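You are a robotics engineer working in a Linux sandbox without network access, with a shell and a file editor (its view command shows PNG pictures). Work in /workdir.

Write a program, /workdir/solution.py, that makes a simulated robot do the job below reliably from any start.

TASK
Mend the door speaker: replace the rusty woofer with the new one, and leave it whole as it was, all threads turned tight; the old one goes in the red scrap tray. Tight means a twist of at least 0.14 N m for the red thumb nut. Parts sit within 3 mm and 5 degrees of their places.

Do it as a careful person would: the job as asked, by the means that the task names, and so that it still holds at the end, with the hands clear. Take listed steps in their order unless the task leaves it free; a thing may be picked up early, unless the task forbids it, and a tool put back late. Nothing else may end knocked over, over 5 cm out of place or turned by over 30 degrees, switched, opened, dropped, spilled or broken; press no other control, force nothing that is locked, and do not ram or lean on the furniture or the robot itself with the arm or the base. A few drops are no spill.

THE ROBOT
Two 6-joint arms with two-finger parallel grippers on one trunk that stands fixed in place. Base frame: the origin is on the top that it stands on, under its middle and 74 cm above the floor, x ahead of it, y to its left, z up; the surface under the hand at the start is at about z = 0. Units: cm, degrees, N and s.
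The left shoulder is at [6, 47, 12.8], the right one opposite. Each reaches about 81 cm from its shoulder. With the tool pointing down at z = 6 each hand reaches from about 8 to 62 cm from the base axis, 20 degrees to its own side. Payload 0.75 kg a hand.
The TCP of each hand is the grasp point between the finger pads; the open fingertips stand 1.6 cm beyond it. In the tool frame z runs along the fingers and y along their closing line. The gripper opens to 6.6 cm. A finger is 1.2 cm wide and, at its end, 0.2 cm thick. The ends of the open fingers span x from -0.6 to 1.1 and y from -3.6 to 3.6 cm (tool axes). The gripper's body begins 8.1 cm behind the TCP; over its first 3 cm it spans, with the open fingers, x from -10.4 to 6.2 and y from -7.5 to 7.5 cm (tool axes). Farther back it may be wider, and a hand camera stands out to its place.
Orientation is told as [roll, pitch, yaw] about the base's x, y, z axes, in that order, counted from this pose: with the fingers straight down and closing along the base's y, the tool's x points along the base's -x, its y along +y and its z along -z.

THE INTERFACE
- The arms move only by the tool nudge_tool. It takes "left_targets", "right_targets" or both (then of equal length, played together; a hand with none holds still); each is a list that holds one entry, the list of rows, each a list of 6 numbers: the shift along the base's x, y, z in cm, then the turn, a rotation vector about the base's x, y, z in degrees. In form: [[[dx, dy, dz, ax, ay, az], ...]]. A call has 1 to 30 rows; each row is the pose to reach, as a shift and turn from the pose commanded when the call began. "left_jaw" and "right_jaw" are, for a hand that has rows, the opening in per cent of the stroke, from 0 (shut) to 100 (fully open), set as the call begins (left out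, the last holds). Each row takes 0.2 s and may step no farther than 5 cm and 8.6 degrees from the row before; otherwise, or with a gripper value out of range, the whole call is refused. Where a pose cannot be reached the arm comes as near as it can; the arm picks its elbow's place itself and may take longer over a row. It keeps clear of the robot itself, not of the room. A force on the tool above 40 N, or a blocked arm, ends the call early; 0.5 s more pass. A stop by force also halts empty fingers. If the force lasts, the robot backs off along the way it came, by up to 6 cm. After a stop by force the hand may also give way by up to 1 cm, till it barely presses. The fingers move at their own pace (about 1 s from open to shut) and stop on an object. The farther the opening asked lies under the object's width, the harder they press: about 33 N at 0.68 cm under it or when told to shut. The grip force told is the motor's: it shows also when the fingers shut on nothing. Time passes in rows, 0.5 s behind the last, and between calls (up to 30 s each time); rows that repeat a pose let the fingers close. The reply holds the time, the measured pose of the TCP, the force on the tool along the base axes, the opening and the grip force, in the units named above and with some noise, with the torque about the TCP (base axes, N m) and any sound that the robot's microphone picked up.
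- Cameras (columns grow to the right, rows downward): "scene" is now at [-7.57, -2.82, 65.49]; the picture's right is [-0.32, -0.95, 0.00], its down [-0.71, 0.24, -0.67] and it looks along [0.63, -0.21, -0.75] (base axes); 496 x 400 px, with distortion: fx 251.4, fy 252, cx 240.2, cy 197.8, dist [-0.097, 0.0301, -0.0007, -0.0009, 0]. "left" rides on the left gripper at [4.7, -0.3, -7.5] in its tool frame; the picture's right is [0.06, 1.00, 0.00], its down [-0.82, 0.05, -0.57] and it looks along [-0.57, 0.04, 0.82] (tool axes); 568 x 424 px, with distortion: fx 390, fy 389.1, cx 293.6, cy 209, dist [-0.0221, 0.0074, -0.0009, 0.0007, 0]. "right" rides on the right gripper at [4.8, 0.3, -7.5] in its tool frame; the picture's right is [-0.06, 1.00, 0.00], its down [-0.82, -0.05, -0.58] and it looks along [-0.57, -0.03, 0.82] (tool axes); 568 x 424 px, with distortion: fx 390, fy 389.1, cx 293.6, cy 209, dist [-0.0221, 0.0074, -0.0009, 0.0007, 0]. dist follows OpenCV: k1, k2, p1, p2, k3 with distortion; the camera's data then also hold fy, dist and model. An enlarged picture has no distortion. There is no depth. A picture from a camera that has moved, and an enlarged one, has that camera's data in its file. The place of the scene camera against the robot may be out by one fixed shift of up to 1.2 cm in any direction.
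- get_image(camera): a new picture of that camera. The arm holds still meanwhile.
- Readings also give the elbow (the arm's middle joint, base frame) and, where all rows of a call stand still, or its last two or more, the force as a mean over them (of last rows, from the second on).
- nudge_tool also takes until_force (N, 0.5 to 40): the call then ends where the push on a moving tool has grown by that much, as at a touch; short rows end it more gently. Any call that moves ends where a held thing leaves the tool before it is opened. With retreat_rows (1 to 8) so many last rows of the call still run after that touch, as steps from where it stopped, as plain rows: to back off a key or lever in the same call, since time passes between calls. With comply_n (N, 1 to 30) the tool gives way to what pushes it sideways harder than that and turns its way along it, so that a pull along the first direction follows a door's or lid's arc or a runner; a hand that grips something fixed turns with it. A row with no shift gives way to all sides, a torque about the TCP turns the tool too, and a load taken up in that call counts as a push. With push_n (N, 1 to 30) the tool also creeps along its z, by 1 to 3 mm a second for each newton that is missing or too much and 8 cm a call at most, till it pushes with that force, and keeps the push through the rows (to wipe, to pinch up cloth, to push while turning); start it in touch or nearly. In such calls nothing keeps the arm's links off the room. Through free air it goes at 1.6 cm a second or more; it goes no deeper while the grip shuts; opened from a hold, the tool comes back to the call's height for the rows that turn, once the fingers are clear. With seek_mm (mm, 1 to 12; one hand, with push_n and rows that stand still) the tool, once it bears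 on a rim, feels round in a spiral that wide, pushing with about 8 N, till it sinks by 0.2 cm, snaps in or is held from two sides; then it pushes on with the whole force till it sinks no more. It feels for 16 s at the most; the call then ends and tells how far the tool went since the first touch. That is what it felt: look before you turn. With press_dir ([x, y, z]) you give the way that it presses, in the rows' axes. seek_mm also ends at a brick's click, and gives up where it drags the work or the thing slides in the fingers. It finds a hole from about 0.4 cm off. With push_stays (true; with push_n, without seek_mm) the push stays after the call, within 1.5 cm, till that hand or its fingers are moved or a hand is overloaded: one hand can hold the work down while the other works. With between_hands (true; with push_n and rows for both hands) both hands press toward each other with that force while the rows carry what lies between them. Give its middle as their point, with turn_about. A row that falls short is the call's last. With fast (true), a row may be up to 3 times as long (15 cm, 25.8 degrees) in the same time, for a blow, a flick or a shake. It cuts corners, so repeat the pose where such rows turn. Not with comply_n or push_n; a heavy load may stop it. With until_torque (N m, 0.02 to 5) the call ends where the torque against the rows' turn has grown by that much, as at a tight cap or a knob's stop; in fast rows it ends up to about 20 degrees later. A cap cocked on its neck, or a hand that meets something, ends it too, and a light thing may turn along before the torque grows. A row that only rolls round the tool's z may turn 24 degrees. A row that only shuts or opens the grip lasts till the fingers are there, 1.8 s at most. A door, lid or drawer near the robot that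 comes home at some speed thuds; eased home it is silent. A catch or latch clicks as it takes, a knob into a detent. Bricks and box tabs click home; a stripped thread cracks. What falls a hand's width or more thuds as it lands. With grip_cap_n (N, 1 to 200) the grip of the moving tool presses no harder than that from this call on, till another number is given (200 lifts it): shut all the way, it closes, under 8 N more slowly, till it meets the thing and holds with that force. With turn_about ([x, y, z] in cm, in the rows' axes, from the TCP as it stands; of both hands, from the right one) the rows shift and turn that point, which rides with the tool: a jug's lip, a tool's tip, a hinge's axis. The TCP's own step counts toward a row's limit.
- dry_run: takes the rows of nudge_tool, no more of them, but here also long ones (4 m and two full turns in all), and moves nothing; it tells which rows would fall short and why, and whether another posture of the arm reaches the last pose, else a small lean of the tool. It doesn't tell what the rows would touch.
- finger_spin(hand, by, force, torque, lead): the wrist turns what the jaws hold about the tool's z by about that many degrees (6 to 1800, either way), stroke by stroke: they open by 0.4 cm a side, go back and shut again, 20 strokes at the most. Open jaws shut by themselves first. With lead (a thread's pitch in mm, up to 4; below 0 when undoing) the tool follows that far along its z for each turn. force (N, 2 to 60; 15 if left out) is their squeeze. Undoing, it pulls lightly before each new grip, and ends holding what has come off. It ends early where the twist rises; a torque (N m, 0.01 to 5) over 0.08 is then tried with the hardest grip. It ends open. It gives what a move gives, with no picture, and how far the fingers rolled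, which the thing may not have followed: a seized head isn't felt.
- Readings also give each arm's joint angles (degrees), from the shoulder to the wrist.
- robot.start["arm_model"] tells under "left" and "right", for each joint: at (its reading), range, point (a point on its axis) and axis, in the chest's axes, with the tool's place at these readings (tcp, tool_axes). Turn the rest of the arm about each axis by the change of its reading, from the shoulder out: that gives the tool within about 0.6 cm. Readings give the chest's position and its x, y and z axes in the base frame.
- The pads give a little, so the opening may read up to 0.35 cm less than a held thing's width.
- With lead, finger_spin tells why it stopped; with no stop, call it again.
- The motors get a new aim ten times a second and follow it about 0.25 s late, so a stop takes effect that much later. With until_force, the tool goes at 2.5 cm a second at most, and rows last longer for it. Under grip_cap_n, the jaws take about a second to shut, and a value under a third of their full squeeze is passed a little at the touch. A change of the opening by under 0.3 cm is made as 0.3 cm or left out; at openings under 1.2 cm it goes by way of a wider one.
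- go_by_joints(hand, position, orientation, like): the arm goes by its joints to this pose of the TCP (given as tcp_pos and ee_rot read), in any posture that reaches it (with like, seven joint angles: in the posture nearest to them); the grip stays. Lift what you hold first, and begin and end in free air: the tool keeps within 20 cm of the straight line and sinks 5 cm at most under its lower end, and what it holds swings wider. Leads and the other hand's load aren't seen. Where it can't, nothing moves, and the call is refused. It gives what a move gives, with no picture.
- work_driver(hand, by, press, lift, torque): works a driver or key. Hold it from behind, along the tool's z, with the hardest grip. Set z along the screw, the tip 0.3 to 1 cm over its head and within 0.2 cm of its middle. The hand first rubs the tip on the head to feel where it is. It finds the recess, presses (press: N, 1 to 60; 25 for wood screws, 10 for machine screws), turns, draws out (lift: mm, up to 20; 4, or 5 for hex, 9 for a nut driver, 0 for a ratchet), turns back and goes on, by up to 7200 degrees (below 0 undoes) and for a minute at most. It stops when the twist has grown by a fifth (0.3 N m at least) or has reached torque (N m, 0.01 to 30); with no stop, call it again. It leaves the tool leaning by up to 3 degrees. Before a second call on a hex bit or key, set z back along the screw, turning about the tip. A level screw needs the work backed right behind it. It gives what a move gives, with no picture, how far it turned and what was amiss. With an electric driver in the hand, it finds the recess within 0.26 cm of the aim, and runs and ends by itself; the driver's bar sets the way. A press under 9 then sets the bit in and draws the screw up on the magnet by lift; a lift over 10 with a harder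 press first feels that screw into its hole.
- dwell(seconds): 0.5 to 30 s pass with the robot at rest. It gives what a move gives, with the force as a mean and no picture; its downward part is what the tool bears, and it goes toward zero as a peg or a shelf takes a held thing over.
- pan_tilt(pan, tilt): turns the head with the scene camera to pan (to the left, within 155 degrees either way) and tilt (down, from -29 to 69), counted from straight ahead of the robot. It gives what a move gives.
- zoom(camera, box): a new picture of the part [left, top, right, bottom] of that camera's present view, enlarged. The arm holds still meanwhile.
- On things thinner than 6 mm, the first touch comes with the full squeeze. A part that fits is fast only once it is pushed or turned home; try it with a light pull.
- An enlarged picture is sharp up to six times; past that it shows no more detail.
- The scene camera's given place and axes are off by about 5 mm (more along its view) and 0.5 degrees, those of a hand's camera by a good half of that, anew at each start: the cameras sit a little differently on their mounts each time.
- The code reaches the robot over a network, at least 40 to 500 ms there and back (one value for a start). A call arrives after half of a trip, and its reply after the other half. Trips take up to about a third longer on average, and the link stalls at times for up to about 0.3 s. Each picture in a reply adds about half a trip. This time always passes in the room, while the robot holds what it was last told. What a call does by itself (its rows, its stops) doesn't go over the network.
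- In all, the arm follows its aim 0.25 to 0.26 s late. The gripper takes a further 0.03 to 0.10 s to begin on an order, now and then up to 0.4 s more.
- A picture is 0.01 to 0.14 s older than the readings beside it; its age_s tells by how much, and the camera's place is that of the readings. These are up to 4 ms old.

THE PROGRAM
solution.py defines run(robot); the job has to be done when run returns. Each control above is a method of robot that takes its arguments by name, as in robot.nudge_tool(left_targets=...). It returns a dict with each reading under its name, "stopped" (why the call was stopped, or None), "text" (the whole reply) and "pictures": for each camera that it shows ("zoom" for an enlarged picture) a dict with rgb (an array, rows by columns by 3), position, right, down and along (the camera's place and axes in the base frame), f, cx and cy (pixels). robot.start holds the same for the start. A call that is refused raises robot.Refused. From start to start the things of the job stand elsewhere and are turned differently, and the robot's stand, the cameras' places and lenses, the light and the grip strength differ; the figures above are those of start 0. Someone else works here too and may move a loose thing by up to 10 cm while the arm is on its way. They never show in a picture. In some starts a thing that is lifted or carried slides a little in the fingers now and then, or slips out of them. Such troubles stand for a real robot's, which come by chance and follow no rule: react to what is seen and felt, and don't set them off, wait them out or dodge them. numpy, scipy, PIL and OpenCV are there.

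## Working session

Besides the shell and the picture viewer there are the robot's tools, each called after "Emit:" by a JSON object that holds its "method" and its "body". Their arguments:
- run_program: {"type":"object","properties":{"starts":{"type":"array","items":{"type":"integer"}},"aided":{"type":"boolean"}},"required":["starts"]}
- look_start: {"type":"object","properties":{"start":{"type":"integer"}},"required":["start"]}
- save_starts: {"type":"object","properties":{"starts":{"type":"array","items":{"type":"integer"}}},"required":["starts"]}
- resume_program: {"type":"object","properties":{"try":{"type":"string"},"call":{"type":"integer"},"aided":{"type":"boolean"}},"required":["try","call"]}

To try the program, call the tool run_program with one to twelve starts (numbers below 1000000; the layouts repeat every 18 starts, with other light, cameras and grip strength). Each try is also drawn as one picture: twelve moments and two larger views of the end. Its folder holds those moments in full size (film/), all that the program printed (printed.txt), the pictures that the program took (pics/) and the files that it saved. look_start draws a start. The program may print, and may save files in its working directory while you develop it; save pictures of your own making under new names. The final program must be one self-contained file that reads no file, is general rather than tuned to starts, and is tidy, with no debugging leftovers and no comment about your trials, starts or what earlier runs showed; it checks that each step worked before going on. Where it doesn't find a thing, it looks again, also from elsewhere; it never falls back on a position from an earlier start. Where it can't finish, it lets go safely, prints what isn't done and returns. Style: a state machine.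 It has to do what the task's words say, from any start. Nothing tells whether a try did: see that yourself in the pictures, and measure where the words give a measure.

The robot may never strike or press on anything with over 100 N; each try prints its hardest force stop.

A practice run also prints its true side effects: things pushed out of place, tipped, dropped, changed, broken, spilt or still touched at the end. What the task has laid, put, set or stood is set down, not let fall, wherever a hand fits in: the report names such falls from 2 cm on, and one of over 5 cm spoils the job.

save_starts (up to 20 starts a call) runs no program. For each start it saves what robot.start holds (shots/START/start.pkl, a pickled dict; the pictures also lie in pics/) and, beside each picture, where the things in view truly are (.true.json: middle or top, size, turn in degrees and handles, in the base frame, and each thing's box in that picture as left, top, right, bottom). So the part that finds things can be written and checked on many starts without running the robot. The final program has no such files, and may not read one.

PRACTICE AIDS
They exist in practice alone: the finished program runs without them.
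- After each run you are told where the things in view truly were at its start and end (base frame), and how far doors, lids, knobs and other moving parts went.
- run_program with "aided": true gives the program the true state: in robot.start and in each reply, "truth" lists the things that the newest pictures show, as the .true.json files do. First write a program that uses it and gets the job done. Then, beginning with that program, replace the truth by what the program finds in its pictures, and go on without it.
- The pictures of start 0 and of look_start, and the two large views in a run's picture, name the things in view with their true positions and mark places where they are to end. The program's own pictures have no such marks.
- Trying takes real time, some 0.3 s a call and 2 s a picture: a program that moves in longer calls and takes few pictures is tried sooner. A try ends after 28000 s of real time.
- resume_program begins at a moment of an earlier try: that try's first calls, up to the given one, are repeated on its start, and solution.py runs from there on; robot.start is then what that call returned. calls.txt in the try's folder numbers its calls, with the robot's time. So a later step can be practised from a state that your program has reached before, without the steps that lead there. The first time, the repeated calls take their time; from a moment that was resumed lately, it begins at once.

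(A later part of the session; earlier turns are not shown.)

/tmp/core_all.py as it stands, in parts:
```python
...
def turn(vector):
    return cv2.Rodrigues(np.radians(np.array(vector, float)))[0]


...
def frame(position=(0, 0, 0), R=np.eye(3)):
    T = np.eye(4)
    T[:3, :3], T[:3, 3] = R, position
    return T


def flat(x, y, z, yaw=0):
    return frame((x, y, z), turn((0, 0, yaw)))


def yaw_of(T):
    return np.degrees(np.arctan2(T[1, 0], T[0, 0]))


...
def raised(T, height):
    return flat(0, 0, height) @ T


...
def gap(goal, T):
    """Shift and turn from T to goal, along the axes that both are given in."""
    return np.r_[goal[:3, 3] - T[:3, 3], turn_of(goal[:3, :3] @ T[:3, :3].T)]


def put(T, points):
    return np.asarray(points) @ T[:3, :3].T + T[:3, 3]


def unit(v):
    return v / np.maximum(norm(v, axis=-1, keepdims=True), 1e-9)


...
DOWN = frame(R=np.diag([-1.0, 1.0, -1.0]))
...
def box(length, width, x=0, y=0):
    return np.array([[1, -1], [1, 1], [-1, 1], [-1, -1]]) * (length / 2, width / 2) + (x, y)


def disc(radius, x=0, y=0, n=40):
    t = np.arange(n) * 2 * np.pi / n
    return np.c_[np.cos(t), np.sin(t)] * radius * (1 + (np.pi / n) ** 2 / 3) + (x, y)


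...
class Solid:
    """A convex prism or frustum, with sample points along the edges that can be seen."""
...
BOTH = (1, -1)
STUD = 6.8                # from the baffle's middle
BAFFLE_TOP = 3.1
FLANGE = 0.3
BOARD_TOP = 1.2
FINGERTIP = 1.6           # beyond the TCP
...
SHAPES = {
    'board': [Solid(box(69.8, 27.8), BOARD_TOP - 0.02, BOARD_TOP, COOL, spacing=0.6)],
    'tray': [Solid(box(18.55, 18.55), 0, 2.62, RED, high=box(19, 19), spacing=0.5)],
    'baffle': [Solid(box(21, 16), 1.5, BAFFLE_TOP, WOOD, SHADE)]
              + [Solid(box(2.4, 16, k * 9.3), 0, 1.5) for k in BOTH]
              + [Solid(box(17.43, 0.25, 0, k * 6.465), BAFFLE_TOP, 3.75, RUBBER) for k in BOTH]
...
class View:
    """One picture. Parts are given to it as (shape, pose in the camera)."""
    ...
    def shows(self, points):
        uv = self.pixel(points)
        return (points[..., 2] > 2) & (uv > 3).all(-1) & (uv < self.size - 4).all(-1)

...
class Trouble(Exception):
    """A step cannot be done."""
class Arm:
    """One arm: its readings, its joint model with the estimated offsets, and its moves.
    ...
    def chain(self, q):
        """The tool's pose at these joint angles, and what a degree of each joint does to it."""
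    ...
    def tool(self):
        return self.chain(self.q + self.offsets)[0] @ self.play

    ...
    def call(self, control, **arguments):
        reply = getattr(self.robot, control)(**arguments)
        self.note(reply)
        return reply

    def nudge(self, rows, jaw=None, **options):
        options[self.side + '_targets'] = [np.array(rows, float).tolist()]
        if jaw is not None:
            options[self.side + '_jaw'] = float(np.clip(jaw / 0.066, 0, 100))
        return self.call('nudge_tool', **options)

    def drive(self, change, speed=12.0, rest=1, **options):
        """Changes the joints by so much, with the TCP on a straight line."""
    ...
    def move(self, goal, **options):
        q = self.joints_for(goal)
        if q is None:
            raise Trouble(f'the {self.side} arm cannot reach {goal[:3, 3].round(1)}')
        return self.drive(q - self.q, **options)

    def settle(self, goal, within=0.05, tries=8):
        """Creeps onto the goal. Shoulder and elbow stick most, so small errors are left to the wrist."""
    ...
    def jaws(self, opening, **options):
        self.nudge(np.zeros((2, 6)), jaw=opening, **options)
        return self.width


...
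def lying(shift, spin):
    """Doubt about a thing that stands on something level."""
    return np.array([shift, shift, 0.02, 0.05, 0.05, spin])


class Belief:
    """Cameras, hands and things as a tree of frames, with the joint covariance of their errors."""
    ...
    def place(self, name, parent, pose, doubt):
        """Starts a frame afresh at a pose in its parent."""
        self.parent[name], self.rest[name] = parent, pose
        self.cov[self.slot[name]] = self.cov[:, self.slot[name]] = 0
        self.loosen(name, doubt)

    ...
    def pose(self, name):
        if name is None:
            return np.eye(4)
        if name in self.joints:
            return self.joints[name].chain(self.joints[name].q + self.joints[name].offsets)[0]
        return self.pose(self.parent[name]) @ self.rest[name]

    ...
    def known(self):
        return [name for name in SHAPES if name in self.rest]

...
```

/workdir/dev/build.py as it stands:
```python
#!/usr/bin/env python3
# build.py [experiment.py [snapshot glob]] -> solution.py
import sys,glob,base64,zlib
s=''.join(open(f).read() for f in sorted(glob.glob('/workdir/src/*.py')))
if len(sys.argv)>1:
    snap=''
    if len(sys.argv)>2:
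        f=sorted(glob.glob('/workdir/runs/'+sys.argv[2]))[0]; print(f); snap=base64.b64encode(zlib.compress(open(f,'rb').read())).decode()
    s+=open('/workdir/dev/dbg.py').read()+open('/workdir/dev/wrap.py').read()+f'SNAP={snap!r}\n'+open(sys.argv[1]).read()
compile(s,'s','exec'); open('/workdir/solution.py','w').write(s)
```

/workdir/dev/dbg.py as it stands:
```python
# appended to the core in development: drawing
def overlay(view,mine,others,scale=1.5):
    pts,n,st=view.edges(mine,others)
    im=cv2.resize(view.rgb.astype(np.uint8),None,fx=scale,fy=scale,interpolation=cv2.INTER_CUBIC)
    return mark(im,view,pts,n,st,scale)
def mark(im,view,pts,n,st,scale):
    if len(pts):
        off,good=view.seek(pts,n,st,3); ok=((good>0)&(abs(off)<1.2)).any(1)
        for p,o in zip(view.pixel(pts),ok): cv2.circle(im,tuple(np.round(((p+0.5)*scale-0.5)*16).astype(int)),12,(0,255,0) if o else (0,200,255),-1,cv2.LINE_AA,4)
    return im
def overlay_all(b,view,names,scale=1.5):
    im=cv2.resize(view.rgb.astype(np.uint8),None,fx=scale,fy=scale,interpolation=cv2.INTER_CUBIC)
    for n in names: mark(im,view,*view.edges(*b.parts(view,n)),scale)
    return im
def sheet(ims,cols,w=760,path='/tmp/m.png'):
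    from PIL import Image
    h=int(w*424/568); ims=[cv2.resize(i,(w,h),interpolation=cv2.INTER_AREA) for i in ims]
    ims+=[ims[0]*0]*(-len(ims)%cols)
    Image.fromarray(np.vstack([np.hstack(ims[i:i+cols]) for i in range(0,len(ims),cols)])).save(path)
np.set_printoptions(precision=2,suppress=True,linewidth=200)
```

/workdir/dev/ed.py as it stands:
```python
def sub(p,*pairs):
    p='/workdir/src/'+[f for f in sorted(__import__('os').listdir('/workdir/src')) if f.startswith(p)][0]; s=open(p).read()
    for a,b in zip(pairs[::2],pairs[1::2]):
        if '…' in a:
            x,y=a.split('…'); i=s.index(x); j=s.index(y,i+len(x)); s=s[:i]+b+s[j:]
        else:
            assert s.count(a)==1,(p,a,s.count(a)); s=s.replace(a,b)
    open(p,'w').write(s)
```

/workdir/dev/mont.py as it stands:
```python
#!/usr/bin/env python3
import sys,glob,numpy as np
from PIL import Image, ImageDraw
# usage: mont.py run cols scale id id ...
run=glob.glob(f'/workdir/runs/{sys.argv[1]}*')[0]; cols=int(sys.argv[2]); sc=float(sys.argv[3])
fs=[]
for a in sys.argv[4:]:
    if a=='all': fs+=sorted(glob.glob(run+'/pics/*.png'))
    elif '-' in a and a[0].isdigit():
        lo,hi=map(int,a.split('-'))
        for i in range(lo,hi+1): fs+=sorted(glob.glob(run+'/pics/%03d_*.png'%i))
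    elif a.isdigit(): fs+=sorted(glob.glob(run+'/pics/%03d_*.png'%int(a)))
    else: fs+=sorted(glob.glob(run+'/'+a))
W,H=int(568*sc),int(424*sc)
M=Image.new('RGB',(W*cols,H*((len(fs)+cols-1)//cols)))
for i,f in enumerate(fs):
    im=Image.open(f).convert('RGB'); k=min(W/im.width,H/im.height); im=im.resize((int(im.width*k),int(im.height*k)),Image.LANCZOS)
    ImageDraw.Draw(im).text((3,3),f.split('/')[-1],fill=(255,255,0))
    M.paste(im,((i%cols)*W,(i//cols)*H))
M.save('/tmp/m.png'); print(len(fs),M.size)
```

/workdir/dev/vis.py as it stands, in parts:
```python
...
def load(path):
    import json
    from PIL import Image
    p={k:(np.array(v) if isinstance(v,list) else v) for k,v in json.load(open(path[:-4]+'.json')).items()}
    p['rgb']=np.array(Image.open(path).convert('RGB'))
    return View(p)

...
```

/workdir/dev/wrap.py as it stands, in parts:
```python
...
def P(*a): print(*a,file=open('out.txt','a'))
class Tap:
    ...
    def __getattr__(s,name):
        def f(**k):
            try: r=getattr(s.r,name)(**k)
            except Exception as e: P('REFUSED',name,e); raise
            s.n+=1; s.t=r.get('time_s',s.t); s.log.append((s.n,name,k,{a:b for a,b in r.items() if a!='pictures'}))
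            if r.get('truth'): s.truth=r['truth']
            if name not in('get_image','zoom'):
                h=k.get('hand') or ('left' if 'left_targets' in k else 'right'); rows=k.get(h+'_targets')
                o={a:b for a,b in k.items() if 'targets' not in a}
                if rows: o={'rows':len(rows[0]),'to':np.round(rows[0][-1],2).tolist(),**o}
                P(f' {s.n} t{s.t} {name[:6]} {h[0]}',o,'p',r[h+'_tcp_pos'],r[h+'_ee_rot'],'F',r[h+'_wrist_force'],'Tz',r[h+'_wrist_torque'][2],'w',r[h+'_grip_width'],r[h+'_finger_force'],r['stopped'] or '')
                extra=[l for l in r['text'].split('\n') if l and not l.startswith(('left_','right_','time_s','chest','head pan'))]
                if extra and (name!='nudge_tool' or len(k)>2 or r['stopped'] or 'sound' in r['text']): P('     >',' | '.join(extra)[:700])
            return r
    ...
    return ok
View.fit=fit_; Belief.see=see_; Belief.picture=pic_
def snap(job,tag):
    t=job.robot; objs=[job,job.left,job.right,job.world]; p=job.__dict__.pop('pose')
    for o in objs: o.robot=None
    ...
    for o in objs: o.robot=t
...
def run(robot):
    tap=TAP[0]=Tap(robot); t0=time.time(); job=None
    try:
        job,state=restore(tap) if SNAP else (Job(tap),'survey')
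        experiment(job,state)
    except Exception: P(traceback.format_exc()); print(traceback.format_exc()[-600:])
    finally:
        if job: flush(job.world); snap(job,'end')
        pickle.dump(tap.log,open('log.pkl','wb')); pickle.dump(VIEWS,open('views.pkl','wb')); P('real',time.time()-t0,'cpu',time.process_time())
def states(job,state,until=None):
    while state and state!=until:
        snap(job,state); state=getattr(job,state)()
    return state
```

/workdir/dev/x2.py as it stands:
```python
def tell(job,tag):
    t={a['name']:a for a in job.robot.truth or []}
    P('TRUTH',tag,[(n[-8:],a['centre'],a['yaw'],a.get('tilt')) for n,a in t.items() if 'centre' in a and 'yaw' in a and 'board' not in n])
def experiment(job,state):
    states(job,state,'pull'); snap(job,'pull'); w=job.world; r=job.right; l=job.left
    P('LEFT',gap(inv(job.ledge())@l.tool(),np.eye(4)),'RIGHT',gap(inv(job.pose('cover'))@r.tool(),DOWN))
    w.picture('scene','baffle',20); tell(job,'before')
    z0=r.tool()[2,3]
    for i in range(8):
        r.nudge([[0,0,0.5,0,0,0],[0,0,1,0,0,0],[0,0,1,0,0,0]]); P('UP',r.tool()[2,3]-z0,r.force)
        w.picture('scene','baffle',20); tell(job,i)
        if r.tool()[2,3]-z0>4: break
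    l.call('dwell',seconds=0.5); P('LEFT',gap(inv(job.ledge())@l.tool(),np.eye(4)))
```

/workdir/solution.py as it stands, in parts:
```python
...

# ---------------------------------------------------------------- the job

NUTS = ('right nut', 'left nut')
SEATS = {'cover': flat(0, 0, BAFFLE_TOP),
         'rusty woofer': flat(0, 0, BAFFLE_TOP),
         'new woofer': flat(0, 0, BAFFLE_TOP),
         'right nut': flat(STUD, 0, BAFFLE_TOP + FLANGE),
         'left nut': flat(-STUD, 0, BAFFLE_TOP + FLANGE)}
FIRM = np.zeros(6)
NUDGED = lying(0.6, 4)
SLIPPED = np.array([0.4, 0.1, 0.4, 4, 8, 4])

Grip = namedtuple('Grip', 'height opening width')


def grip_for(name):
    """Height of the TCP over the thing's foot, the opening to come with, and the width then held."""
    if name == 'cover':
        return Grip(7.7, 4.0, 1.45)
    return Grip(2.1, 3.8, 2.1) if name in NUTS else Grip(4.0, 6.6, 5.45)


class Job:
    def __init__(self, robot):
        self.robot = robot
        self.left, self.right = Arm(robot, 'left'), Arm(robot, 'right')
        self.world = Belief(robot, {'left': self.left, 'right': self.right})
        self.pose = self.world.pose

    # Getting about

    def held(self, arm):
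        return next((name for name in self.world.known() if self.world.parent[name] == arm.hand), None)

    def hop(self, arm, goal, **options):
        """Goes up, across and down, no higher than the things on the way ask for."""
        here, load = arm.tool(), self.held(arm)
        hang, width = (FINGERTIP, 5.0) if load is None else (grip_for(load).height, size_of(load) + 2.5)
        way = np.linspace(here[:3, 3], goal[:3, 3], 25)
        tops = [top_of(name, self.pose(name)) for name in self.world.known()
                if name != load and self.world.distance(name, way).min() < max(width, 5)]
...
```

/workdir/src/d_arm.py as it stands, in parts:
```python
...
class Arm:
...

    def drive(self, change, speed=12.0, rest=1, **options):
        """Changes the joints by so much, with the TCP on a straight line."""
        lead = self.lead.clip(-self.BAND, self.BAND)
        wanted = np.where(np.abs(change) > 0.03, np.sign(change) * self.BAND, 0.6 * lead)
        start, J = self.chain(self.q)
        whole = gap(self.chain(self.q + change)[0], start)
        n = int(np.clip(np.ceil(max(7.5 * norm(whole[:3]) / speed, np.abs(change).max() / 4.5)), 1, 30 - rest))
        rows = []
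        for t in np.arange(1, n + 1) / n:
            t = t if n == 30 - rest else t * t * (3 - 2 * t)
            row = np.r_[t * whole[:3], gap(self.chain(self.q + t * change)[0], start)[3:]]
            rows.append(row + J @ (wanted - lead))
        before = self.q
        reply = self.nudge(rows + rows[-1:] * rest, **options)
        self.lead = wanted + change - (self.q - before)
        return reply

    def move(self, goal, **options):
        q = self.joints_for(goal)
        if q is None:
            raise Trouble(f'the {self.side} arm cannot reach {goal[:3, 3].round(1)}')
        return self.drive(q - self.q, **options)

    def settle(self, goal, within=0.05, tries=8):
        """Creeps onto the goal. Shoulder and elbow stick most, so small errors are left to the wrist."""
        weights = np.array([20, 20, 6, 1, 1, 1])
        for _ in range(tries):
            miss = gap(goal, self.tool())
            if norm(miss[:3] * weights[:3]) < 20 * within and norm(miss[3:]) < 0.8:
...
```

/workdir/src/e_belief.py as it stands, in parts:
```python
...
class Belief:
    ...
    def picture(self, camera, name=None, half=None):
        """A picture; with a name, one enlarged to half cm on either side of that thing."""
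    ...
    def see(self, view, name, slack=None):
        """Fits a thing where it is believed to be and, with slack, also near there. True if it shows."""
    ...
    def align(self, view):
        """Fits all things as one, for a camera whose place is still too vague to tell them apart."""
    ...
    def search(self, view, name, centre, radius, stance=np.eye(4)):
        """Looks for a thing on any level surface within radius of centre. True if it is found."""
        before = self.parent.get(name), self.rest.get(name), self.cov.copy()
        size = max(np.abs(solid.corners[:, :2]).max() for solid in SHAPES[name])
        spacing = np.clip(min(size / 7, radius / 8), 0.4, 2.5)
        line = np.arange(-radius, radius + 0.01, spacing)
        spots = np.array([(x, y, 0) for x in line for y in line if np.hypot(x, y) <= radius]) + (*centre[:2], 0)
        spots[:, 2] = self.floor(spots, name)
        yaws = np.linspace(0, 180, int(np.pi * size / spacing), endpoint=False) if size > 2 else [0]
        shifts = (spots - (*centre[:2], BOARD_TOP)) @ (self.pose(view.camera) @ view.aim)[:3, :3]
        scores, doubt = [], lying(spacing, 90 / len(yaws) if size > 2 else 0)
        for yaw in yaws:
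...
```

```bash
cd /workdir && for s in 0 1 7; do echo start $s; sed -n '/=== calibrate/,/=== uncover/p' runs/012_start$s/out.txt | grep -v ' see ' | cut -c1-330; done; cat runs/012_start1/printed.txt
```

```text
start 0
=== calibrate call 9 t 4.4 offsets [0. 0. 0. 0. 0. 0.] [0. 0. 0. 0. 0. 0.]
 10 t15.1 nudge_ l {'rows': 2, 'to': [0.0, 0.0, 0.0, 0.0, 0.0, 0.0], 'left_jaw': 54.54545454545455} p [26.85, 41.99, 29.54] [0.4, -0.5, -0.1] F [2.2, -1.6, -1.6] Tz 0.0 w 3.6 0.0 
 12 t16.8 nudge_ l {'rows': 2, 'to': [0.0, 0.0, 0.0, 0.0, 0.0, 0.0], 'left_jaw': 99.99999999999999} p [26.84, 42.0, 29.55] [0.4, -0.5, -0.1] F [2.9, -1.0, -0.7] Tz 0.02 w 6.6 0.0 
 14 t21.4 nudge_ l {'rows': 19, 'to': [3.2, -34.29, -0.81, 0.52, 2.44, -75.12]} p [30.05, 7.66, 28.56] [-1.1, 1.2, -74.6] F [-9.8, 17.5, -13.3] Tz 0.04 w 6.6 0.0 
 16 t25.1 nudge_ l {'rows': 7, 'to': [5.16, -3.41, -6.9, 1.83, -1.54, -22.0]} p [34.84, 4.31, 21.51] [-0.2, 3.0, -97.0] F [-12.6, 18.1, -8.5] Tz 0.05 w 6.6 0.0 
 18 t26.8 nudge_ r {'rows': 2, 'to': [0.0, 0.0, 0.0, 0.0, 0.0, 0.0], 'right_jaw': 54.54545454545455} p [26.68, -42.34, 29.13] [0.9, -0.3, -0.1] F [3.6, 1.0, 2.1] Tz -0.05 w 3.6 0.1 
 20 t28.5 nudge_ r {'rows': 2, 'to': [0.0, 0.0, 0.0, 0.0, 0.0, 0.0], 'right_jaw': 99.99999999999999} p [26.67, -42.32, 29.14] [0.9, -0.4, 0.1] F [1.1, -1.5, -1.4] Tz -0.06 w 6.6 0.0 
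 22 t32.3 nudge_ r {'rows': 15, 'to': [-6.34, 27.12, -0.22, -1.1, 1.3, -0.05]} p [20.12, -15.32, 28.98] [-0.3, 0.1, 0.1] F [-3.9, -9.8, -6.3] Tz 0.06 w 6.6 0.2 
 24 t38.4 nudge_ r {'rows': 20, 'to': [7.98, -9.56, -3.08, -0.49, -3.74, 66.12]} p [28.18, -24.52, 25.57] [-1.6, -1.1, 66.1] F [4.7, 5.8, 4.5] Tz -0.03 w 6.6 0.1 
 26 t44.3 nudge_ r {'rows': 30, 'to': [5.3, 21.82, -3.81, 5.73, 2.37, -150.13]} p [32.9, -7.51, 23.2] [1.2, -2.0, -60.9] F [-16.2, -29.8, -4.5] Tz -0.61 w 6.6 0.0 
=== uncover call 27 t 44.3 offsets [-2.26 -0.4  -0.05  2.86  2.74  4.52] [-0.6   0.4  -0.92  2.06  0.57 -3.78]
start 1
=== calibrate call 9 t 6.6 offsets [0. 0. 0. 0. 0. 0.] [0. 0. 0. 0. 0. 0.]
 10 t17.6 nudge_ l {'rows': 2, 'to': [0.0, 0.0, 0.0, 0.0, 0.0, 0.0], 'left_jaw': 54.54545454545455} p [27.27, 42.28, 30.46] [-1.7, 0.1, 0.2] F [5.7, -2.5, 3.4] Tz 0.07 w 3.6 0.0 
 12 t20.2 nudge_ l {'rows': 2, 'to': [0.0, 0.0, 0.0, 0.0, 0.0, 0.0], 'left_jaw': 99.99999999999999} p [27.27, 42.29, 30.48] [-1.7, 0.1, 0.2] F [-1.6, 0.7, -2.0] Tz 0.02 w 6.61 0.0 
 14 t25.1 nudge_ l {'rows': 20, 'to': [-1.28, -36.92, -1.9, 1.79, 0.87, -75.43]} p [25.71, 5.55, 28.42] [-1.7, 1.4, -75.3] F [-4.2, 8.7, -5.0] Tz 0.0 w 6.61 0.1 
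 16 t28.7 nudge_ l {'rows': 8, 'to': [5.71, -1.58, -5.98, 3.16, -0.91, -24.77]} p [31.31, 3.81, 22.53] [-1.2, 4.2, -100.0] F [-4.1, 5.6, -0.6] Tz 0.03 w 6.61 0.1 
 18 t30.5 nudge_ r {'rows': 2, 'to': [0.0, 0.0, 0.0, 0.0, 0.0, 0.0], 'right_jaw': 54.54545454545455} p [26.52, -42.25, 29.27] [1.0, -0.2, -0.1] F [3.1, 1.6, 2.3] Tz -0.01 w 3.6 0.1 
 20 t32.7 nudge_ r {'rows': 2, 'to': [0.0, 0.0, 0.0, 0.0, 0.0, 0.0], 'right_jaw': 99.99999999999999} p [26.51, -42.25, 29.28] [1.0, -0.2, -0.1] F [-0.9, -1.3, -2.2] Tz 0.06 w 6.61 0.1 
 22 t36.8 nudge_ r {'rows': 16, 'to': [-11.49, 26.66, -0.26, -1.14, 0.97, 0.04]} p [15.07, -15.75, 28.88] [-0.6, -0.1, 0.2] F [-2.7, -9.0, -8.3] Tz 0.06 w 6.61 0.1 
 24 t42.9 nudge_ r {'rows': 20, 'to': [7.61, -10.48, -2.64, 3.18, 0.91, 62.01]} p [22.72, -25.93, 26.15] [3.0, 0.2, 61.9] F [5.0, 5.8, 6.0] Tz -0.05 w 6.61 0.1 
 26 t49.0 nudge_ r {'rows': 30, 'to': [6.32, 21.53, -3.79, -7.36, 2.48, -149.69]} p [27.33, -8.85, 23.49] [-3.4, 0.3, -63.1] F [-20.3, -29.5, -5.5] Tz -0.69 w 6.61 0.0 
=== uncover call 27 t 49.0 offsets [ 0.01 -0.18  0.42 -1.47 -0.89  1.72] [-0.13  0.35 -0.8   2.43 -2.4   0.83]
start 7
=== calibrate call 9 t 7.5 offsets [0. 0. 0. 0. 0. 0.] [0. 0. 0. 0. 0. 0.]
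 10 t20.0 nudge_ l {'rows': 2, 'to': [0.0, 0.0, 0.0, 0.0, 0.0, 0.0], 'left_jaw': 54.54545454545455} p [27.1, 42.25, 30.43] [-1.9, 0.0, 0.0] F [6.6, -1.8, 5.1] Tz 0.02 w 3.6 0.0 
 12 t22.1 nudge_ l {'rows': 2, 'to': [0.0, 0.0, 0.0, 0.0, 0.0, 0.0], 'left_jaw': 99.99999999999999} p [27.09, 42.25, 30.43] [-1.9, 0.0, 0.0] F [2.9, -0.1, -1.1] Tz -0.05 w 6.59 0.1 
 14 t26.7 nudge_ l {'rows': 17, 'to': [3.99, -31.27, -1.85, 1.99, 0.88, -75.24]} p [30.86, 11.14, 28.47] [-1.6, 1.0, -74.8] F [-8.7, 12.7, -10.5] Tz -0.03 w 6.59 0.0 
 16 t30.7 nudge_ l {'rows': 7, 'to': [5.67, -2.73, -6.27, 2.11, -1.78, -23.13]} p [36.27, 8.4, 22.17] [-0.4, 3.4, -98.4] F [-10.0, 13.8, -6.9] Tz 0.01 w 6.59 0.1 
 18 t32.8 nudge_ r {'rows': 2, 'to': [0.0, 0.0, 0.0, 0.0, 0.0, 0.0], 'right_jaw': 54.54545454545455} p [26.89, -42.32, 29.58] [1.1, -0.2, 0.0] F [4.9, 0.4, 4.5] Tz -0.06 w 3.6 0.0 
 20 t34.9 nudge_ r {'rows': 2, 'to': [0.0, 0.0, 0.0, 0.0, 0.0, 0.0], 'right_jaw': 99.99999999999999} p [26.88, -42.34, 29.58] [1.1, -0.2, 0.0] F [3.0, 1.2, 0.5] Tz -0.01 w 6.59 0.0 
 22 t39.7 nudge_ r {'rows': 18, 'to': [-6.41, 32.17, -0.87, -1.48, 1.97, 0.05]} p [20.39, -10.36, 28.71] [-0.3, 1.2, 0.1] F [-3.6, -9.6, -7.7] Tz -0.02 w 6.59 0.1 
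 24 t46.0 nudge_ r {'rows': 19, 'to': [7.08, -9.58, -2.82, 3.89, -1.64, 60.92]} p [27.51, -19.64, 25.27] [2.5, -0.5, 60.8] F [5.2, 8.2, 4.8] Tz -0.02 w 6.59 0.0 
 26 t52.8 nudge_ r {'rows': 30, 'to': [4.5, 18.66, -3.5, -5.15, 4.82, -149.36]} p [29.98, -2.58, 23.03] [-3.0, 0.4, -73.9] F [-24.0, -25.0, -7.1] Tz -0.3 w 6.59 0.0 
=== uncover call 27 t 52.8 offsets [-0.39 -0.37  0.12 -1.43  1.05  0.67] [-0.25  0.08 -0.34  2.35 -0.38 -2.5 ]
```

```bash
cd /workdir && python3 -c "
import pickle
for n,name,k,r in pickle.load(open('runs/012_start1/log.pkl','rb')):
    if n==26: print(r['text'][:1800])
"; python3 dev/mont.py 012_start0 2 1.3 film/04_38s.png film/05_51s.png 45 46
```

```text
time_s: 49.0
left_tcp_pos: [36.49, 7.2, 22.42]
left_ee_rot: [0.6, 5.5, -89.7]
left_wrist_force: [17.0, 23.5, -1.9]
left_wrist_torque: [-1.97, 1.52, 1.12]
left_grip_width: 6.61
left_finger_force: 0.0
left_joint angles: [54.0, 37.8, 0.0, 33.9, -4.0, 112.5, -37.2]
left_elbow: [19.6, 28.31, 32.9]
right_tcp_pos: [27.33, -8.85, 23.49]
right_ee_rot: [-3.4, 0.3, -63.1]
right_wrist_force: [-20.3, -29.5, -5.5]
right_wrist_torque: [2.14, -1.62, -0.69]
right_grip_width: 6.61
right_finger_force: 0.0
right_joint angles: [59.8, 17.9, 0.0, 64.6, 2.1, 100.1, 123.2]
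right_elbow: [13.51, -34.1, 39.5]
right hand out of reach, approached as far as the arm can: row 25 (row 25: the arm would meet the other arm; short by 0.9 cm and 5.0 degrees)
right joints allow a turn about the tool's z of: [50.0, -100.0]
chest position: [-0.0, -0.01, 12.8]
chest axes: [[1.0, 0.0, 0.0], [0.0, 1.0, 0.0], [0.0, 0.0, 1.0]]
head pan, tilt: [-15.0, 60.3]
3 (1476, 1102)
```

View /tmp/m.png

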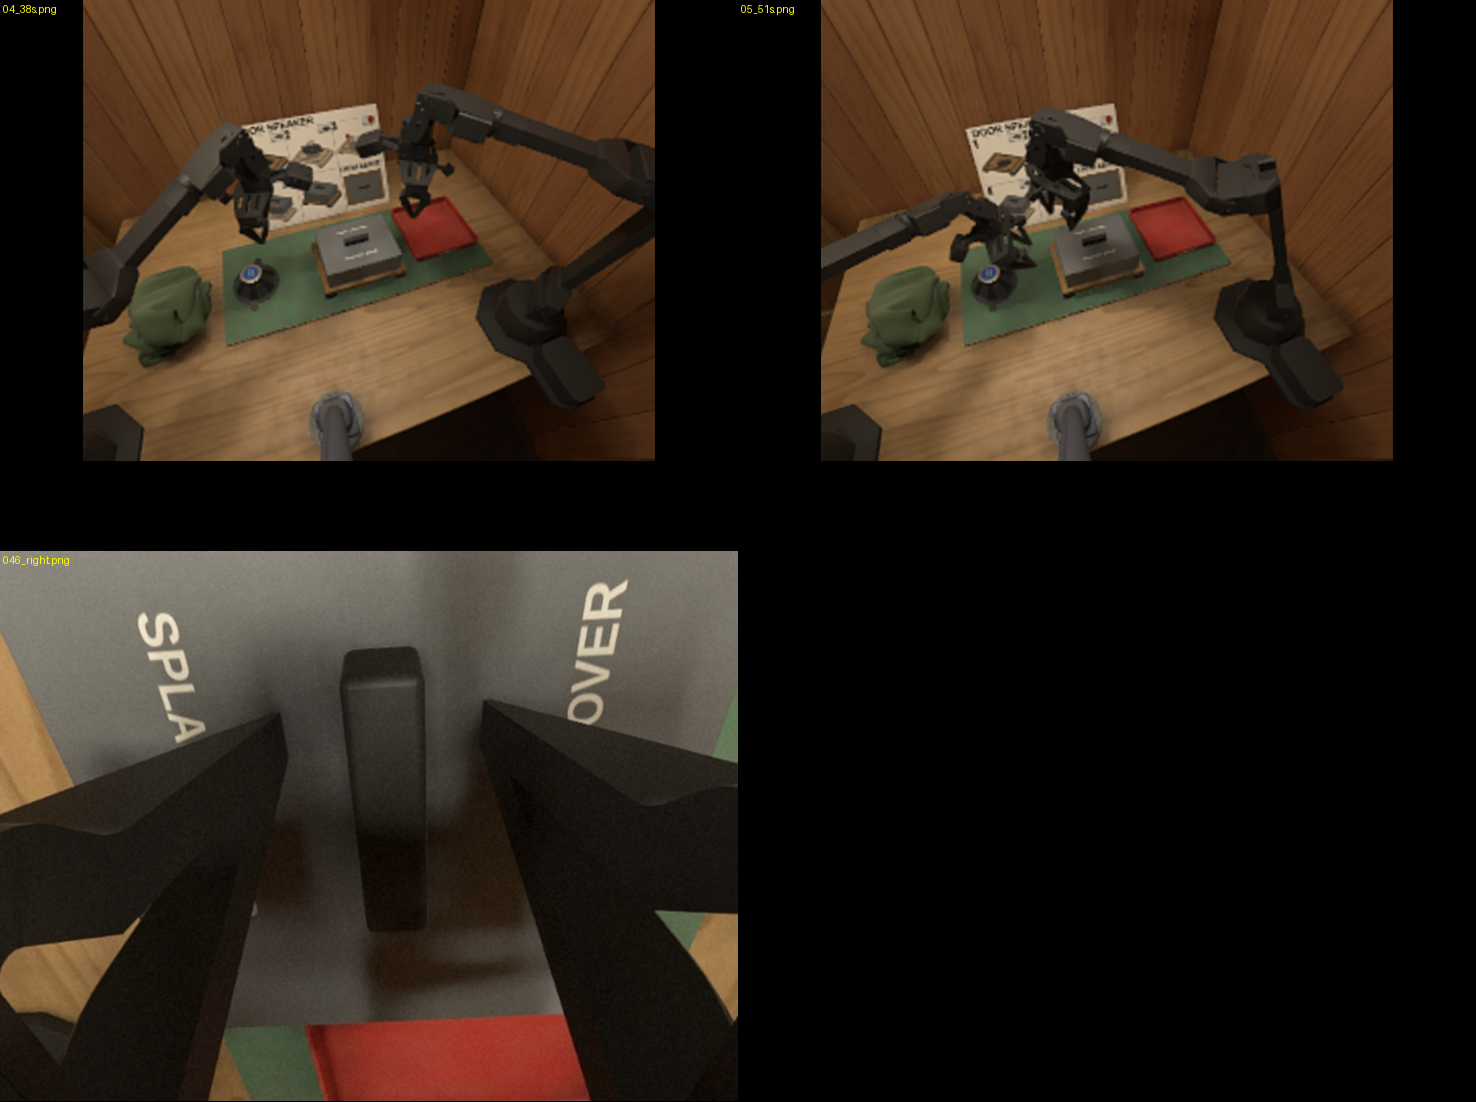

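```bash
cd /workdir
python3 - <<'E'
import sys; sys.path.insert(0,'dev')
from ed import sub
sub('a','from scipy.spatial.transform','from scipy.spatial import ConvexHull\nfrom scipy.spatial.transform')
sub('b',"FINGERS = {k","""CORNERS = {name: np.vstack([solid.corners for solid in shape]) for name, shape in SHAPES.items()}
FINGERS = {k""",
"WRIST_HULL = [Solid(box(12, 15), -24, -8.1)]","""WRIST_HULL = [Solid(box(12, 15), -24, -8.1)]


def rim(points):
    \"\"\"The corners of the points' outline, seen from above.\"\"\"
    return points[ConvexHull(points[:, :2]).vertices, :2]


def outside(outline, points):
    \"\"\"How far the points lie outside a convex outline; negative inside.\"\"\"
    sides = ConvexHull(outline).equations
    return (points[..., :2] @ sides[:, :2].T + sides[:, 2]).max(-1)""",
"def woofer(rim, cap):\n    return [Solid(disc(5.9, n=72), 0, FLANGE, rim),","def woofer(flange, cap):\n    return [Solid(disc(5.9, n=72), 0, FLANGE, flange),",
"+ [Solid(box(2.4, 16, k * 9.3), 0, 1.5) for k in BOTH]","+ [Solid(box(2.4, 16, k * 9.3), 0, 1.5) for k in BOTH]\n              + [Solid(disc(0.2, k * STUD, n=12), BAFFLE_TOP, STUD_TOP) for k in BOTH]",
"FLANGE = 0.3\n","STUD_TOP = 4.5\nFLANGE = 0.3\n")
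sub('e',"    def distance(…    def floor",'''    def corners(self, name):
        return put(self.pose(name), CORNERS[name])

    def distance(self, name, points, outline=np.zeros((1, 2))):
        """How far an outline about each of the points stays from a thing, seen from above."""
        return outside((rim(self.corners(name))[:, None] - outline).reshape(-1, 2), points)

''',
"    def loosen(",'''    def hand_over(self, name, parent, doubt):
        """Lets a thing ride on another frame from now on."""
        self.place(name, parent, inv(self.pose(parent)) @ self.pose(name), doubt)

    def loosen(''')
E
cat > src/f_job.py <<'E'


# ---------------------------------------------------------------- handling

NUTS = ('right nut', 'left nut')
SEATS = {'cover': flat(0, 0, BAFFLE_TOP),
         'rusty woofer': flat(0, 0, BAFFLE_TOP),
         'new woofer': flat(0, 0, BAFFLE_TOP),
         'right nut': flat(STUD, 0, BAFFLE_TOP + FLANGE),
         'left nut': flat(-STUD, 0, BAFFLE_TOP + FLANGE)}
FIRM = np.zeros(6)
NUDGED = lying(0.6, 4)
TAKEN = np.array([0.15, 0.15, 0.12, 1.5, 1.5, 1.5])
SLIPPED = np.array([0.4, 0.4, 0.4, 6, 6, 4])

Grip = namedtuple('Grip', 'height yaw opening width')


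def grip_for(name):
    """The TCP's height and turn on a thing, the opening to come with, and the width then held."""
    if name == 'cover':
        return Grip(7.9, 0, 4.0, 1.35)
    return Grip(2.4, 0, 3.8, 2.05) if name in NUTS else Grip(4.4, 90, 6.6, 5.4)


class Lost(Trouble):
    """A thing is not where it was believed to be."""

    def __init__(self, name):
        super().__init__(f'the {name} is not where it was')
        self.name = name


class Handling:
    """Looking at, taking, carrying and setting down the things of the job."""

    def __init__(self, robot):
        self.robot = robot
        self.left, self.right = Arm(robot, 'left'), Arm(robot, 'right')
        self.world = Belief(robot, {'left': self.left, 'right': self.right})
        self.pose = self.world.pose

    def held(self, arm):
        return next((name for name in self.world.known() if self.world.parent[name] == arm.hand), None)

    def check_hold(self, arm):
        name = self.held(arm)
        if name and arm.width < grip_for(name).width - 0.9:
            self.world.hand_over(name, None, SLIPPED)
            raise Lost(name)

    def go(self, arm, goal, **options):
        arm.move(goal, **options)
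        self.check_hold(arm)

    def hop(self, arm, goal, **options):
        """Goes up, across and down, no higher than the things on the way ask for."""
        world, here, load = self.world, arm.tool(), self.held(arm)
        whole = gap(goal, here)
        if norm(whole[:2]) > 1.5 or norm(whole[3:]) > 10:
            body = np.c_[disc(4.5, n=12), np.full(12, -FINGERTIP)] if load is None \
                else world.corners(load) - here[:3, 3]
            outline = rim(np.vstack([body @ turn(t * whole[3:]).T for t in np.linspace(0, 1, 7)]))
            along = np.linspace(0, 1, 41)
            way, tops = here[:3, 3] + along[:, None] * whole[:3], np.zeros(len(along))
            for name in set(world.known()) - {load}:
                near = world.distance(name, way, outline) < 1.5
                tops[near] = np.maximum(tops[near], world.corners(name)[:, 2].max())
            needed = tops - body[:, 2].min() + 1.4
            heights = np.minimum(np.maximum.accumulate(needed), np.maximum.accumulate(needed[::-1])[::-1])
            if load is None:
                heights[:] = heights.max()
            heights = np.maximum(heights, min(here[2, 3], goal[2, 3]))
            q = arm.q
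            turned = self.joints(arm, goal) - q
            for i in self.stops(heights):
                stop = frame((*way[i[0], :2], i[1]), arm.chain(q + arm.offsets + along[i[0]] * turned)[0][:3, :3])
                if (i[0] > 0 or stop[2, 3] > here[2, 3] + 0.4) and (i[0] < 40 or stop[2, 3] > goal[2, 3] + 0.4):
                    self.go(arm, stop, **options)
        self.go(arm, goal, **options)
E
echo
```

```text
(no output)
```

```bash
cd /workdir && python3 - <<'E'
import sys; sys.path.insert(0,'dev')
from ed import sub
sub('d',"    def joints_for(…    def call(",'''    def solve_for(self, goal, q):
        """The joint angles nearest to q that give this pose, or None."""
        for _ in range(40):
            T, J = self.chain(q)
            miss = gap(goal, T)
            if norm(miss) < 1e-3:
                return q
            step = solve(J.T @ J + 1e-4 * np.eye(6), J.T @ miss)
            q = q + step / max(1, np.abs(step).max() / 25)
        return None

    def joints_for(self, goal, margin=2):
        """The joint readings that put the tool at the goal, or None if it is out of reach."""
        q = self.solve_for(goal @ inv(self.play), self.q + self.offsets)
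        if q is None:
            return None
        q = (q - self.offsets + 180) % 360 - 180
        return q if ((q > self.limits[:, 0] + margin) & (q < self.limits[:, 1] - margin)).all() else None

    def change_for(self, goal):
        q = self.joints_for(goal)
        if q is None:
            raise Trouble(f'the {self.side} arm cannot reach {goal[:3, 3].round(1)}')
        return q - self.q

''',
"    def drive(…    def settle(",'''    def drive(self, change, speed=12.0, rest=1, **options):
        """Changes the joints by so much, with the TCP on a straight line."""
        start, goal = self.chain(self.q)[0][:3, 3], self.q + change
        way = self.chain(goal)[0][:3, 3] - start
        n = int(np.ceil(max(7.5 * norm(way) / speed, np.abs(change).max() / 4.5, 1)))
        lead, passed = self.lead.clip(-self.BAND, self.BAND), self.q
        poses = [self.chain(self.q + lead)[0]]
        for t in np.arange(1, n + 1) / n:
            t = t * t * (3 - 2 * t)
            between = self.q + t * change
            q = self.solve_for(frame(start + t * way, self.chain(between)[0][:3, :3]), between)
            q = between if q is None else q
            moved = np.abs(q - passed) > 0.03
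            lead, passed = np.where(moved, np.sign(q - passed) * self.BAND, lead), np.where(moved, q, passed)
            poses.append(self.chain(q + lead)[0])
        poses += poses[-1:] * rest
        for i in range(0, len(poses) - 1, 30):
            reply = self.nudge([gap(T, poses[i]) for T in poses[i + 1:i + 31]], **options)
            if reply['stopped']:
                self.lead = np.zeros(6)
                return False
        self.lead = lead + goal - self.q
        return True

    def move(self, goal, **options):
        return self.drive(self.change_for(goal), **options)

''')
s=open('src/f_job.py').read()
s=s[:s.index('    def hop(')]+'''    def hop(self, arm, goal, **options):
        """Goes over what lies on the way, no higher than needed."""
        world, here, load = self.world, arm.tool(), self.held(arm)
        way, q, change = goal[:3, 3] - here[:3, 3], arm.q + arm.offsets, arm.change_for(goal)
        if norm(way[:2]) > 1.5 or np.abs(change[3:]).max() > 25:
            steps = np.linspace(0, 1, 31)
            poses = [frame(here[:3, 3] + t * way, arm.chain(q + t * change)[0][:3, :3]) for t in steps]
            body = put(inv(here), world.corners(load)) if load else np.c_[disc(4.5, n=12), np.full(12, FINGERTIP)]
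            swept = np.vstack([body @ T[:3, :3].T for T in poses[::5]])
            spots, tops = np.array([T[:3, 3] for T in poses]), np.zeros(len(steps))
            for name in set(world.known()) - {load}:
                near = world.distance(name, spots, rim(swept)) < 1.5
                tops[near] = np.maximum(tops[near], world.corners(name)[:, 2].max())
            needed = np.maximum(tops - swept[:, 2].min() + (1.3 if load else 2.0), spots[:, 2])
            for i in crest(needed):
                if needed[i] > spots[i, 2] + 0.3:
                    self.go(arm, raised(poses[i], needed[i] - spots[i, 2]), **options)
        self.go(arm, goal, **options)

    def retire(self, arm):
        """Takes an arm aside, where it hides nothing and is out of the other's way."""
        x, y, z = arm.shoulder
        aside = flat(x + 21, y - 5 * np.sign(y), z + 16) @ DOWN
        if norm(gap(aside, arm.tool())[:3]) > 4:
            self.hop(arm, aside)

    def vantage(self, arm, point, yaw, height):
        """An upright tool pose, within reach, from which the hand's camera looks at the point."""
        goal = flat(*point, yaw) @ flat(4.75 - 0.6 * (height + 7.5), 0, height) @ DOWN
        while norm(goal[:2, 3] - arm.shoulder[:2]) > 30 and arm.joints_for(goal, 12) is None:
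            goal[:2, 3] += unit(arm.shoulder[:2] - goal[:2, 3])
        return goal

    def look(self, arm, *names):
        """Takes a picture with the hand's camera; True if the first of the things shows."""
        view = self.world.picture(arm.side)
        return [self.world.see(view, name, SLIPPED if name == self.held(arm) else NUDGED) for name in names][0]

    def free_spot(self, name, yaw, near, arms):
        """The pose nearest to a point where a thing stands level and clear of all else, within the arms' reach."""
        world, board = self.world, self.pose('board')
        outline = rim(put(flat(0, 0, 0, yaw), CORNERS[name]))
        spots = np.array([(x, y, 0.0) for x in np.arange(6, board[0, 3] + 6, 0.5) for y in np.arange(-45, 30, 0.5)])
        on_board = world.distance('board', (spots[:, None, :2] + outline).reshape(-1, 2)).reshape(len(spots), -1)
        on_board = on_board.max(1) < -0.4
        free = on_board | (world.distance('board', spots, outline) > 1.0)
        for other in set(world.known()) - {name, 'board'}:
            free &= world.distance(other, spots, outline) > 1.8
        for foot, radius in ((np.zeros(3), 7), (self.left.shoulder, 12), (self.right.shoulder, 12)):
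            free &= outside((disc(radius, *foot[:2])[:, None] - outline).reshape(-1, 2), spots) > 0
        cost = 0.3 * norm(spots[:, :2] - near[:2], axis=1)
        for arm in arms:
            reach = norm(spots[:, :2] - arm.shoulder[:2], axis=1)
            free &= (reach > 24) & (reach < 57)
            cost += (reach - 50).clip(0) ** 2 / 4
        if not free.any():
            raise Trouble(f'there is no room for the {name}')
        best = np.where(free, cost, np.inf).argmin()
        return flat(*spots[best, :2], board[2, 3] + BOARD_TOP * on_board[best], yaw)

    def grip_on(self, arm, name, yaw):
        """The tool's pose in a thing's frame: of the turns that suit the thing, the one nearest to yaw."""
        grip = grip_for(name)
        off = yaw - yaw_of(self.pose(name)) - grip.yaw
        return flat(0, 0, grip.height, grip.yaw + (off if name in NUTS else 180 * round(off / 180))) @ DOWN

    def reach_for(self, arm, name, grip, *also):
        """Brings the open fingers round a thing, looking at it on the way down."""
        lead = self.world.parent[name] or name
        self.hop(arm, raised(self.pose(name) @ grip, 5), jaw=grip_for(name).opening)
        for height in (2.4, 0):
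            if not self.look(arm, lead, *also):
                raise Lost(lead)
            goal = raised(self.pose(name) @ grip, height)
            if norm(gap(goal, arm.tool())[:2]) > 0.35:
                arm.settle(raised(goal, arm.tool()[2, 3] - goal[2, 3]), 0.2, 3)
            arm.move(raised(goal, 0.25), speed=5)
        arm.settle(goal, 0.08)

    def grasp(self, arm, name):
        """Shuts the fingers; the thing rides with the hand from then on."""
        if abs(arm.jaws(0) - grip_for(name).width) > 0.4:
            arm.jaws(grip_for(name).opening)
            self.go(arm, raised(arm.tool(), 5))
            raise Lost(name)
        self.world.hand_over(name, arm.hand, TAKEN)

    def bring(self, arm, pose):
        """The tool's pose that puts what it holds at this pose."""
        return pose @ inv(self.world.rest[self.held(arm)])

    def release(self, arm, pose, parent=None):
        """Opens the fingers on a thing that stands level near this pose, and draws the hand up."""
        name = self.held(arm)
        here = self.pose(name)
        self.world.place(name, None, flat(*here[:2, 3], pose[2, 3], yaw_of(here)), lying(0.3, 2))
        if parent:
            self.world.hand_over(name, parent, lying(0.2, 1.5))
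        arm.jaws(min(arm.width + 0.5, 6.6))
        arm.jaws(grip_for(name).opening)
        self.go(arm, raised(arm.tool(), 4.5), speed=6)

    def set_down(self, arm, pose):
        """Carries what the hand holds to a free spot and stands it there."""
        name = self.held(arm)
        self.hop(arm, self.bring(arm, raised(pose, 1.3)), speed=8)
        self.look(arm, name, 'board')
        self.go(arm, self.bring(arm, raised(pose, 0.3)), speed=3)
        self.go(arm, self.bring(arm, raised(pose, -0.2)), speed=2)
        self.release(arm, pose)
        if not self.look(arm, name):
            raise Lost(name)


def crest(heights):
    """The indices at which a string, drawn taut over the heights, bends; with both ends."""
    bends = [0]
    while bends[-1] < len(heights) - 1:
        i = bends[-1]
        slopes = (heights[i + 1:] - heights[i]) / np.arange(1, len(heights) - i)
        bends.append(i + 1 + np.flatnonzero(slopes > slopes.max() - 1e-3)[-1])
    return bends
'''
open('src/f_job.py','w').write(s)
open('src/g_job.py','w').write('''

# ---------------------------------------------------------------- the job

class Job(Handling):
    """The states. Each does one step, checks it and names the next."""

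    def survey(self):
        world = self.world
        self.retire(self.left)
        self.retire(self.right)
        if not world.search(world.picture('scene'), 'board', (33, -10), 22):
            raise Trouble('the work board is not to be seen')
        view, middle = world.picture('scene', 'board', 44), self.pose('board')[:3, 3]
        world.see(view, 'board')
        world.place('baffle', None, np.eye(4), FIRM)
        world.place('cover', 'baffle', SEATS['cover'], FIRM)
        for name in ('baffle', 'tray', 'new woofer'):
            if not world.search(view, name, middle, 40):
                raise Trouble(f'the {name} is not to be seen')
        if self.pose('baffle')[1, 0] > 0:
            world.place('baffle', None, self.pose('baffle') @ flat(0, 0, 0, 180), NUDGED)
        world.see(world.picture('scene', 'baffle', 17), 'baffle', NUDGED)
        world.search(world.picture('scene', 'new woofer', 12), 'new woofer', self.pose('new woofer')[:3, 3], 1.3)
        for name in ('rusty woofer', *NUTS):
            world.place(name, 'baffle', SEATS[name], FIRM)
        return 'calibrate'

    def calibrate(self):
        """Learns from the fingers where each hand's camera sits, and from the speaker how each arm is off."""
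        world = self.world
        for arm, shift, stops in ((self.right, 0, ((0, 24), (60, 20), (-60, 18))),
                                  (self.left, -8, ((-75, 24), (-30, 18)))):
            for opening in (3.6, 6.6):
                arm.jaws(opening)
                world.see(world.picture(arm.side), arm.hand)
            aligned = False
            for yaw, height in stops:
                self.hop(arm, self.vantage(arm, put(self.pose('baffle'), (shift, 0, 4)), yaw, height))
                view = world.picture(arm.side)
                aligned = aligned or world.align(view)
                for name in ('baffle', 'board', 'new woofer') if aligned else ():
                    world.see(view, name)
            if not aligned:
                raise Trouble(f'the {arm.side} hand does not see the speaker')
            if arm is self.right:
                self.retire(arm)
        return 'fetch'

    def fetch(self):
        """The left hand stands the new woofer where the right one reaches it."""
        left, name = self.left, 'new woofer'
        self.reach_for(left, name, self.grip_on(left, name, -30), 'board')
        self.grasp(left, name)
        self.go(left, raised(left.tool(), 1.5), speed=5)
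        self.look(left, name)
        yaw = yaw_of(self.pose(name)) - yaw_of(left.tool() @ DOWN)
        self.set_down(left, self.free_spot(name, yaw, put(self.pose('baffle'), (-15, 0, 0)), (left, self.right)))
        return 'uncover'

    def ledge(self):
        """The left hand's pose with its shut fingertips on the baffle's left ledge, leaning outwards."""
        return self.pose('baffle') @ frame((-9.9, 0, BAFFLE_TOP + 0.2), turn((0, -30, 0)) @ turn((0, 0, 180))) \\
            @ DOWN @ flat(-0.38, 0, -FINGERTIP)

    def uncover(self):
        """The left hand holds the baffle down while the right one pulls the cover off."""
        world, left, right = self.world, self.left, self.right
        self.hop(left, self.ledge() @ flat(0, 0, -14), jaw=6.6)
        left.move(self.ledge() @ flat(0, 0, -4))
        if not self.look(left, 'baffle'):
            raise Lost('baffle')
        left.move(self.ledge() @ flat(0, 0, -1.5), jaw=0, speed=5, rest=4)
        left.settle(self.ledge() @ flat(0, 0, -1.2), 0.1)
        self.reach_for(right, 'cover', flat(-1.0, 0, grip_for('cover').height) @ DOWN)
        left.move(raised(self.ledge(), 0.3), speed=3)
        left.nudge(np.zeros((13, 6)), push_n=20, push_stays=True, press_dir=[0, 0, -1])
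        self.grasp(right, 'cover')
        low = right.tool()[2, 3]
        for _ in range(6):
            right.nudge([[0, 0, z, 0, 0, 0] for z in (0.4, 0.8, 1.2, 1.2)])
            self.check_hold(right)
            if right.tool()[2, 3] > low + 1.2:
                break
        left.move(self.ledge() @ flat(0, 0, -10), speed=8)
        self.look(right, 'cover')
        world.see(world.picture('scene', 'baffle', 17), 'baffle', NUDGED)
        self.retire(left)
        return 'park cover'

    def park_cover(self):
        baffle = self.pose('baffle')
        self.set_down(self.right, self.free_spot('cover', yaw_of(baffle), put(baffle, (8, 0, 0)), (self.right,)))
        return 'undo'
''')
s=open('dev/wrap.py').read()
s=s.replace("if extra and (name!='nudge_tool' or len(k)>2 or r['stopped'] or 'sound' in r['text']): P(","extra=[l for l in extra if 'joints allow' not in l and not l.startswith('truth')]\n                if extra: P(")
s=s.replace("getattr(job,state)()","getattr(job,state.replace(' ','_'))()")
s=s.replace("View.fit=fit_;","""DRIVES=[]; _drive=Arm.drive
def drive_(s,change,*a,**k):
    q,lead=s.q.copy(),s.lead.copy(); goal=s.chain(q+change)[0]; ok=_drive(s,change,*a,**k)
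    DRIVES.append((TAP[0].n,s.side,q,change,lead,s.q.copy(),s.lead.copy(),k)); P('       miss',gap(s.chain(s.q)[0],goal),'dq',change,'e',s.q-q-change); return ok
Arm.drive=drive_
View.fit=fit_;""")
s=s.replace("pickle.dump(tap.log,open('log.pkl','wb'));","pickle.dump(tap.log,open('log.pkl','wb')); pickle.dump(DRIVES,open('drives.pkl','wb'));")
s+='''def tell(job,tag):
    t={a['name']:a for a in job.robot.truth or []}
    P('TRUTH',tag,[(n[-12:],a['centre'],a['yaw'],a.get('tilt')) for n,a in t.items() if 'centre' in a and 'yaw' in a and 'board' not in n and 'leaf' not in n and 'shorts' not in n])
'''
open('dev/wrap.py','w').write(s)
open('dev/x3.py','w').write('''
def experiment(job,state):
    states(job,state,'undo'); snap(job,'undo'); w=job.world; r=job.right
    for yaw,h in ((0,14),(-90,12),(90,12),(0,8)):
        job.hop(r,job.vantage(r,put(job.pose('baffle'),(0,0,5)),yaw,h),jaw=6.6); job.look(r,'baffle'); tell(job,yaw)
''')
E
sed -i "s/    size = max(np.abs(solid.corners\[:, :2\]).max() for solid in SHAPES\[name\])/    size = np.abs(CORNERS[name][:, :2]).max()/" src/e_belief.py; grep -n "size_of\|top_of" src/*.py; python3 dev/build.py dev/x3.py
```

```text
(no output)
```

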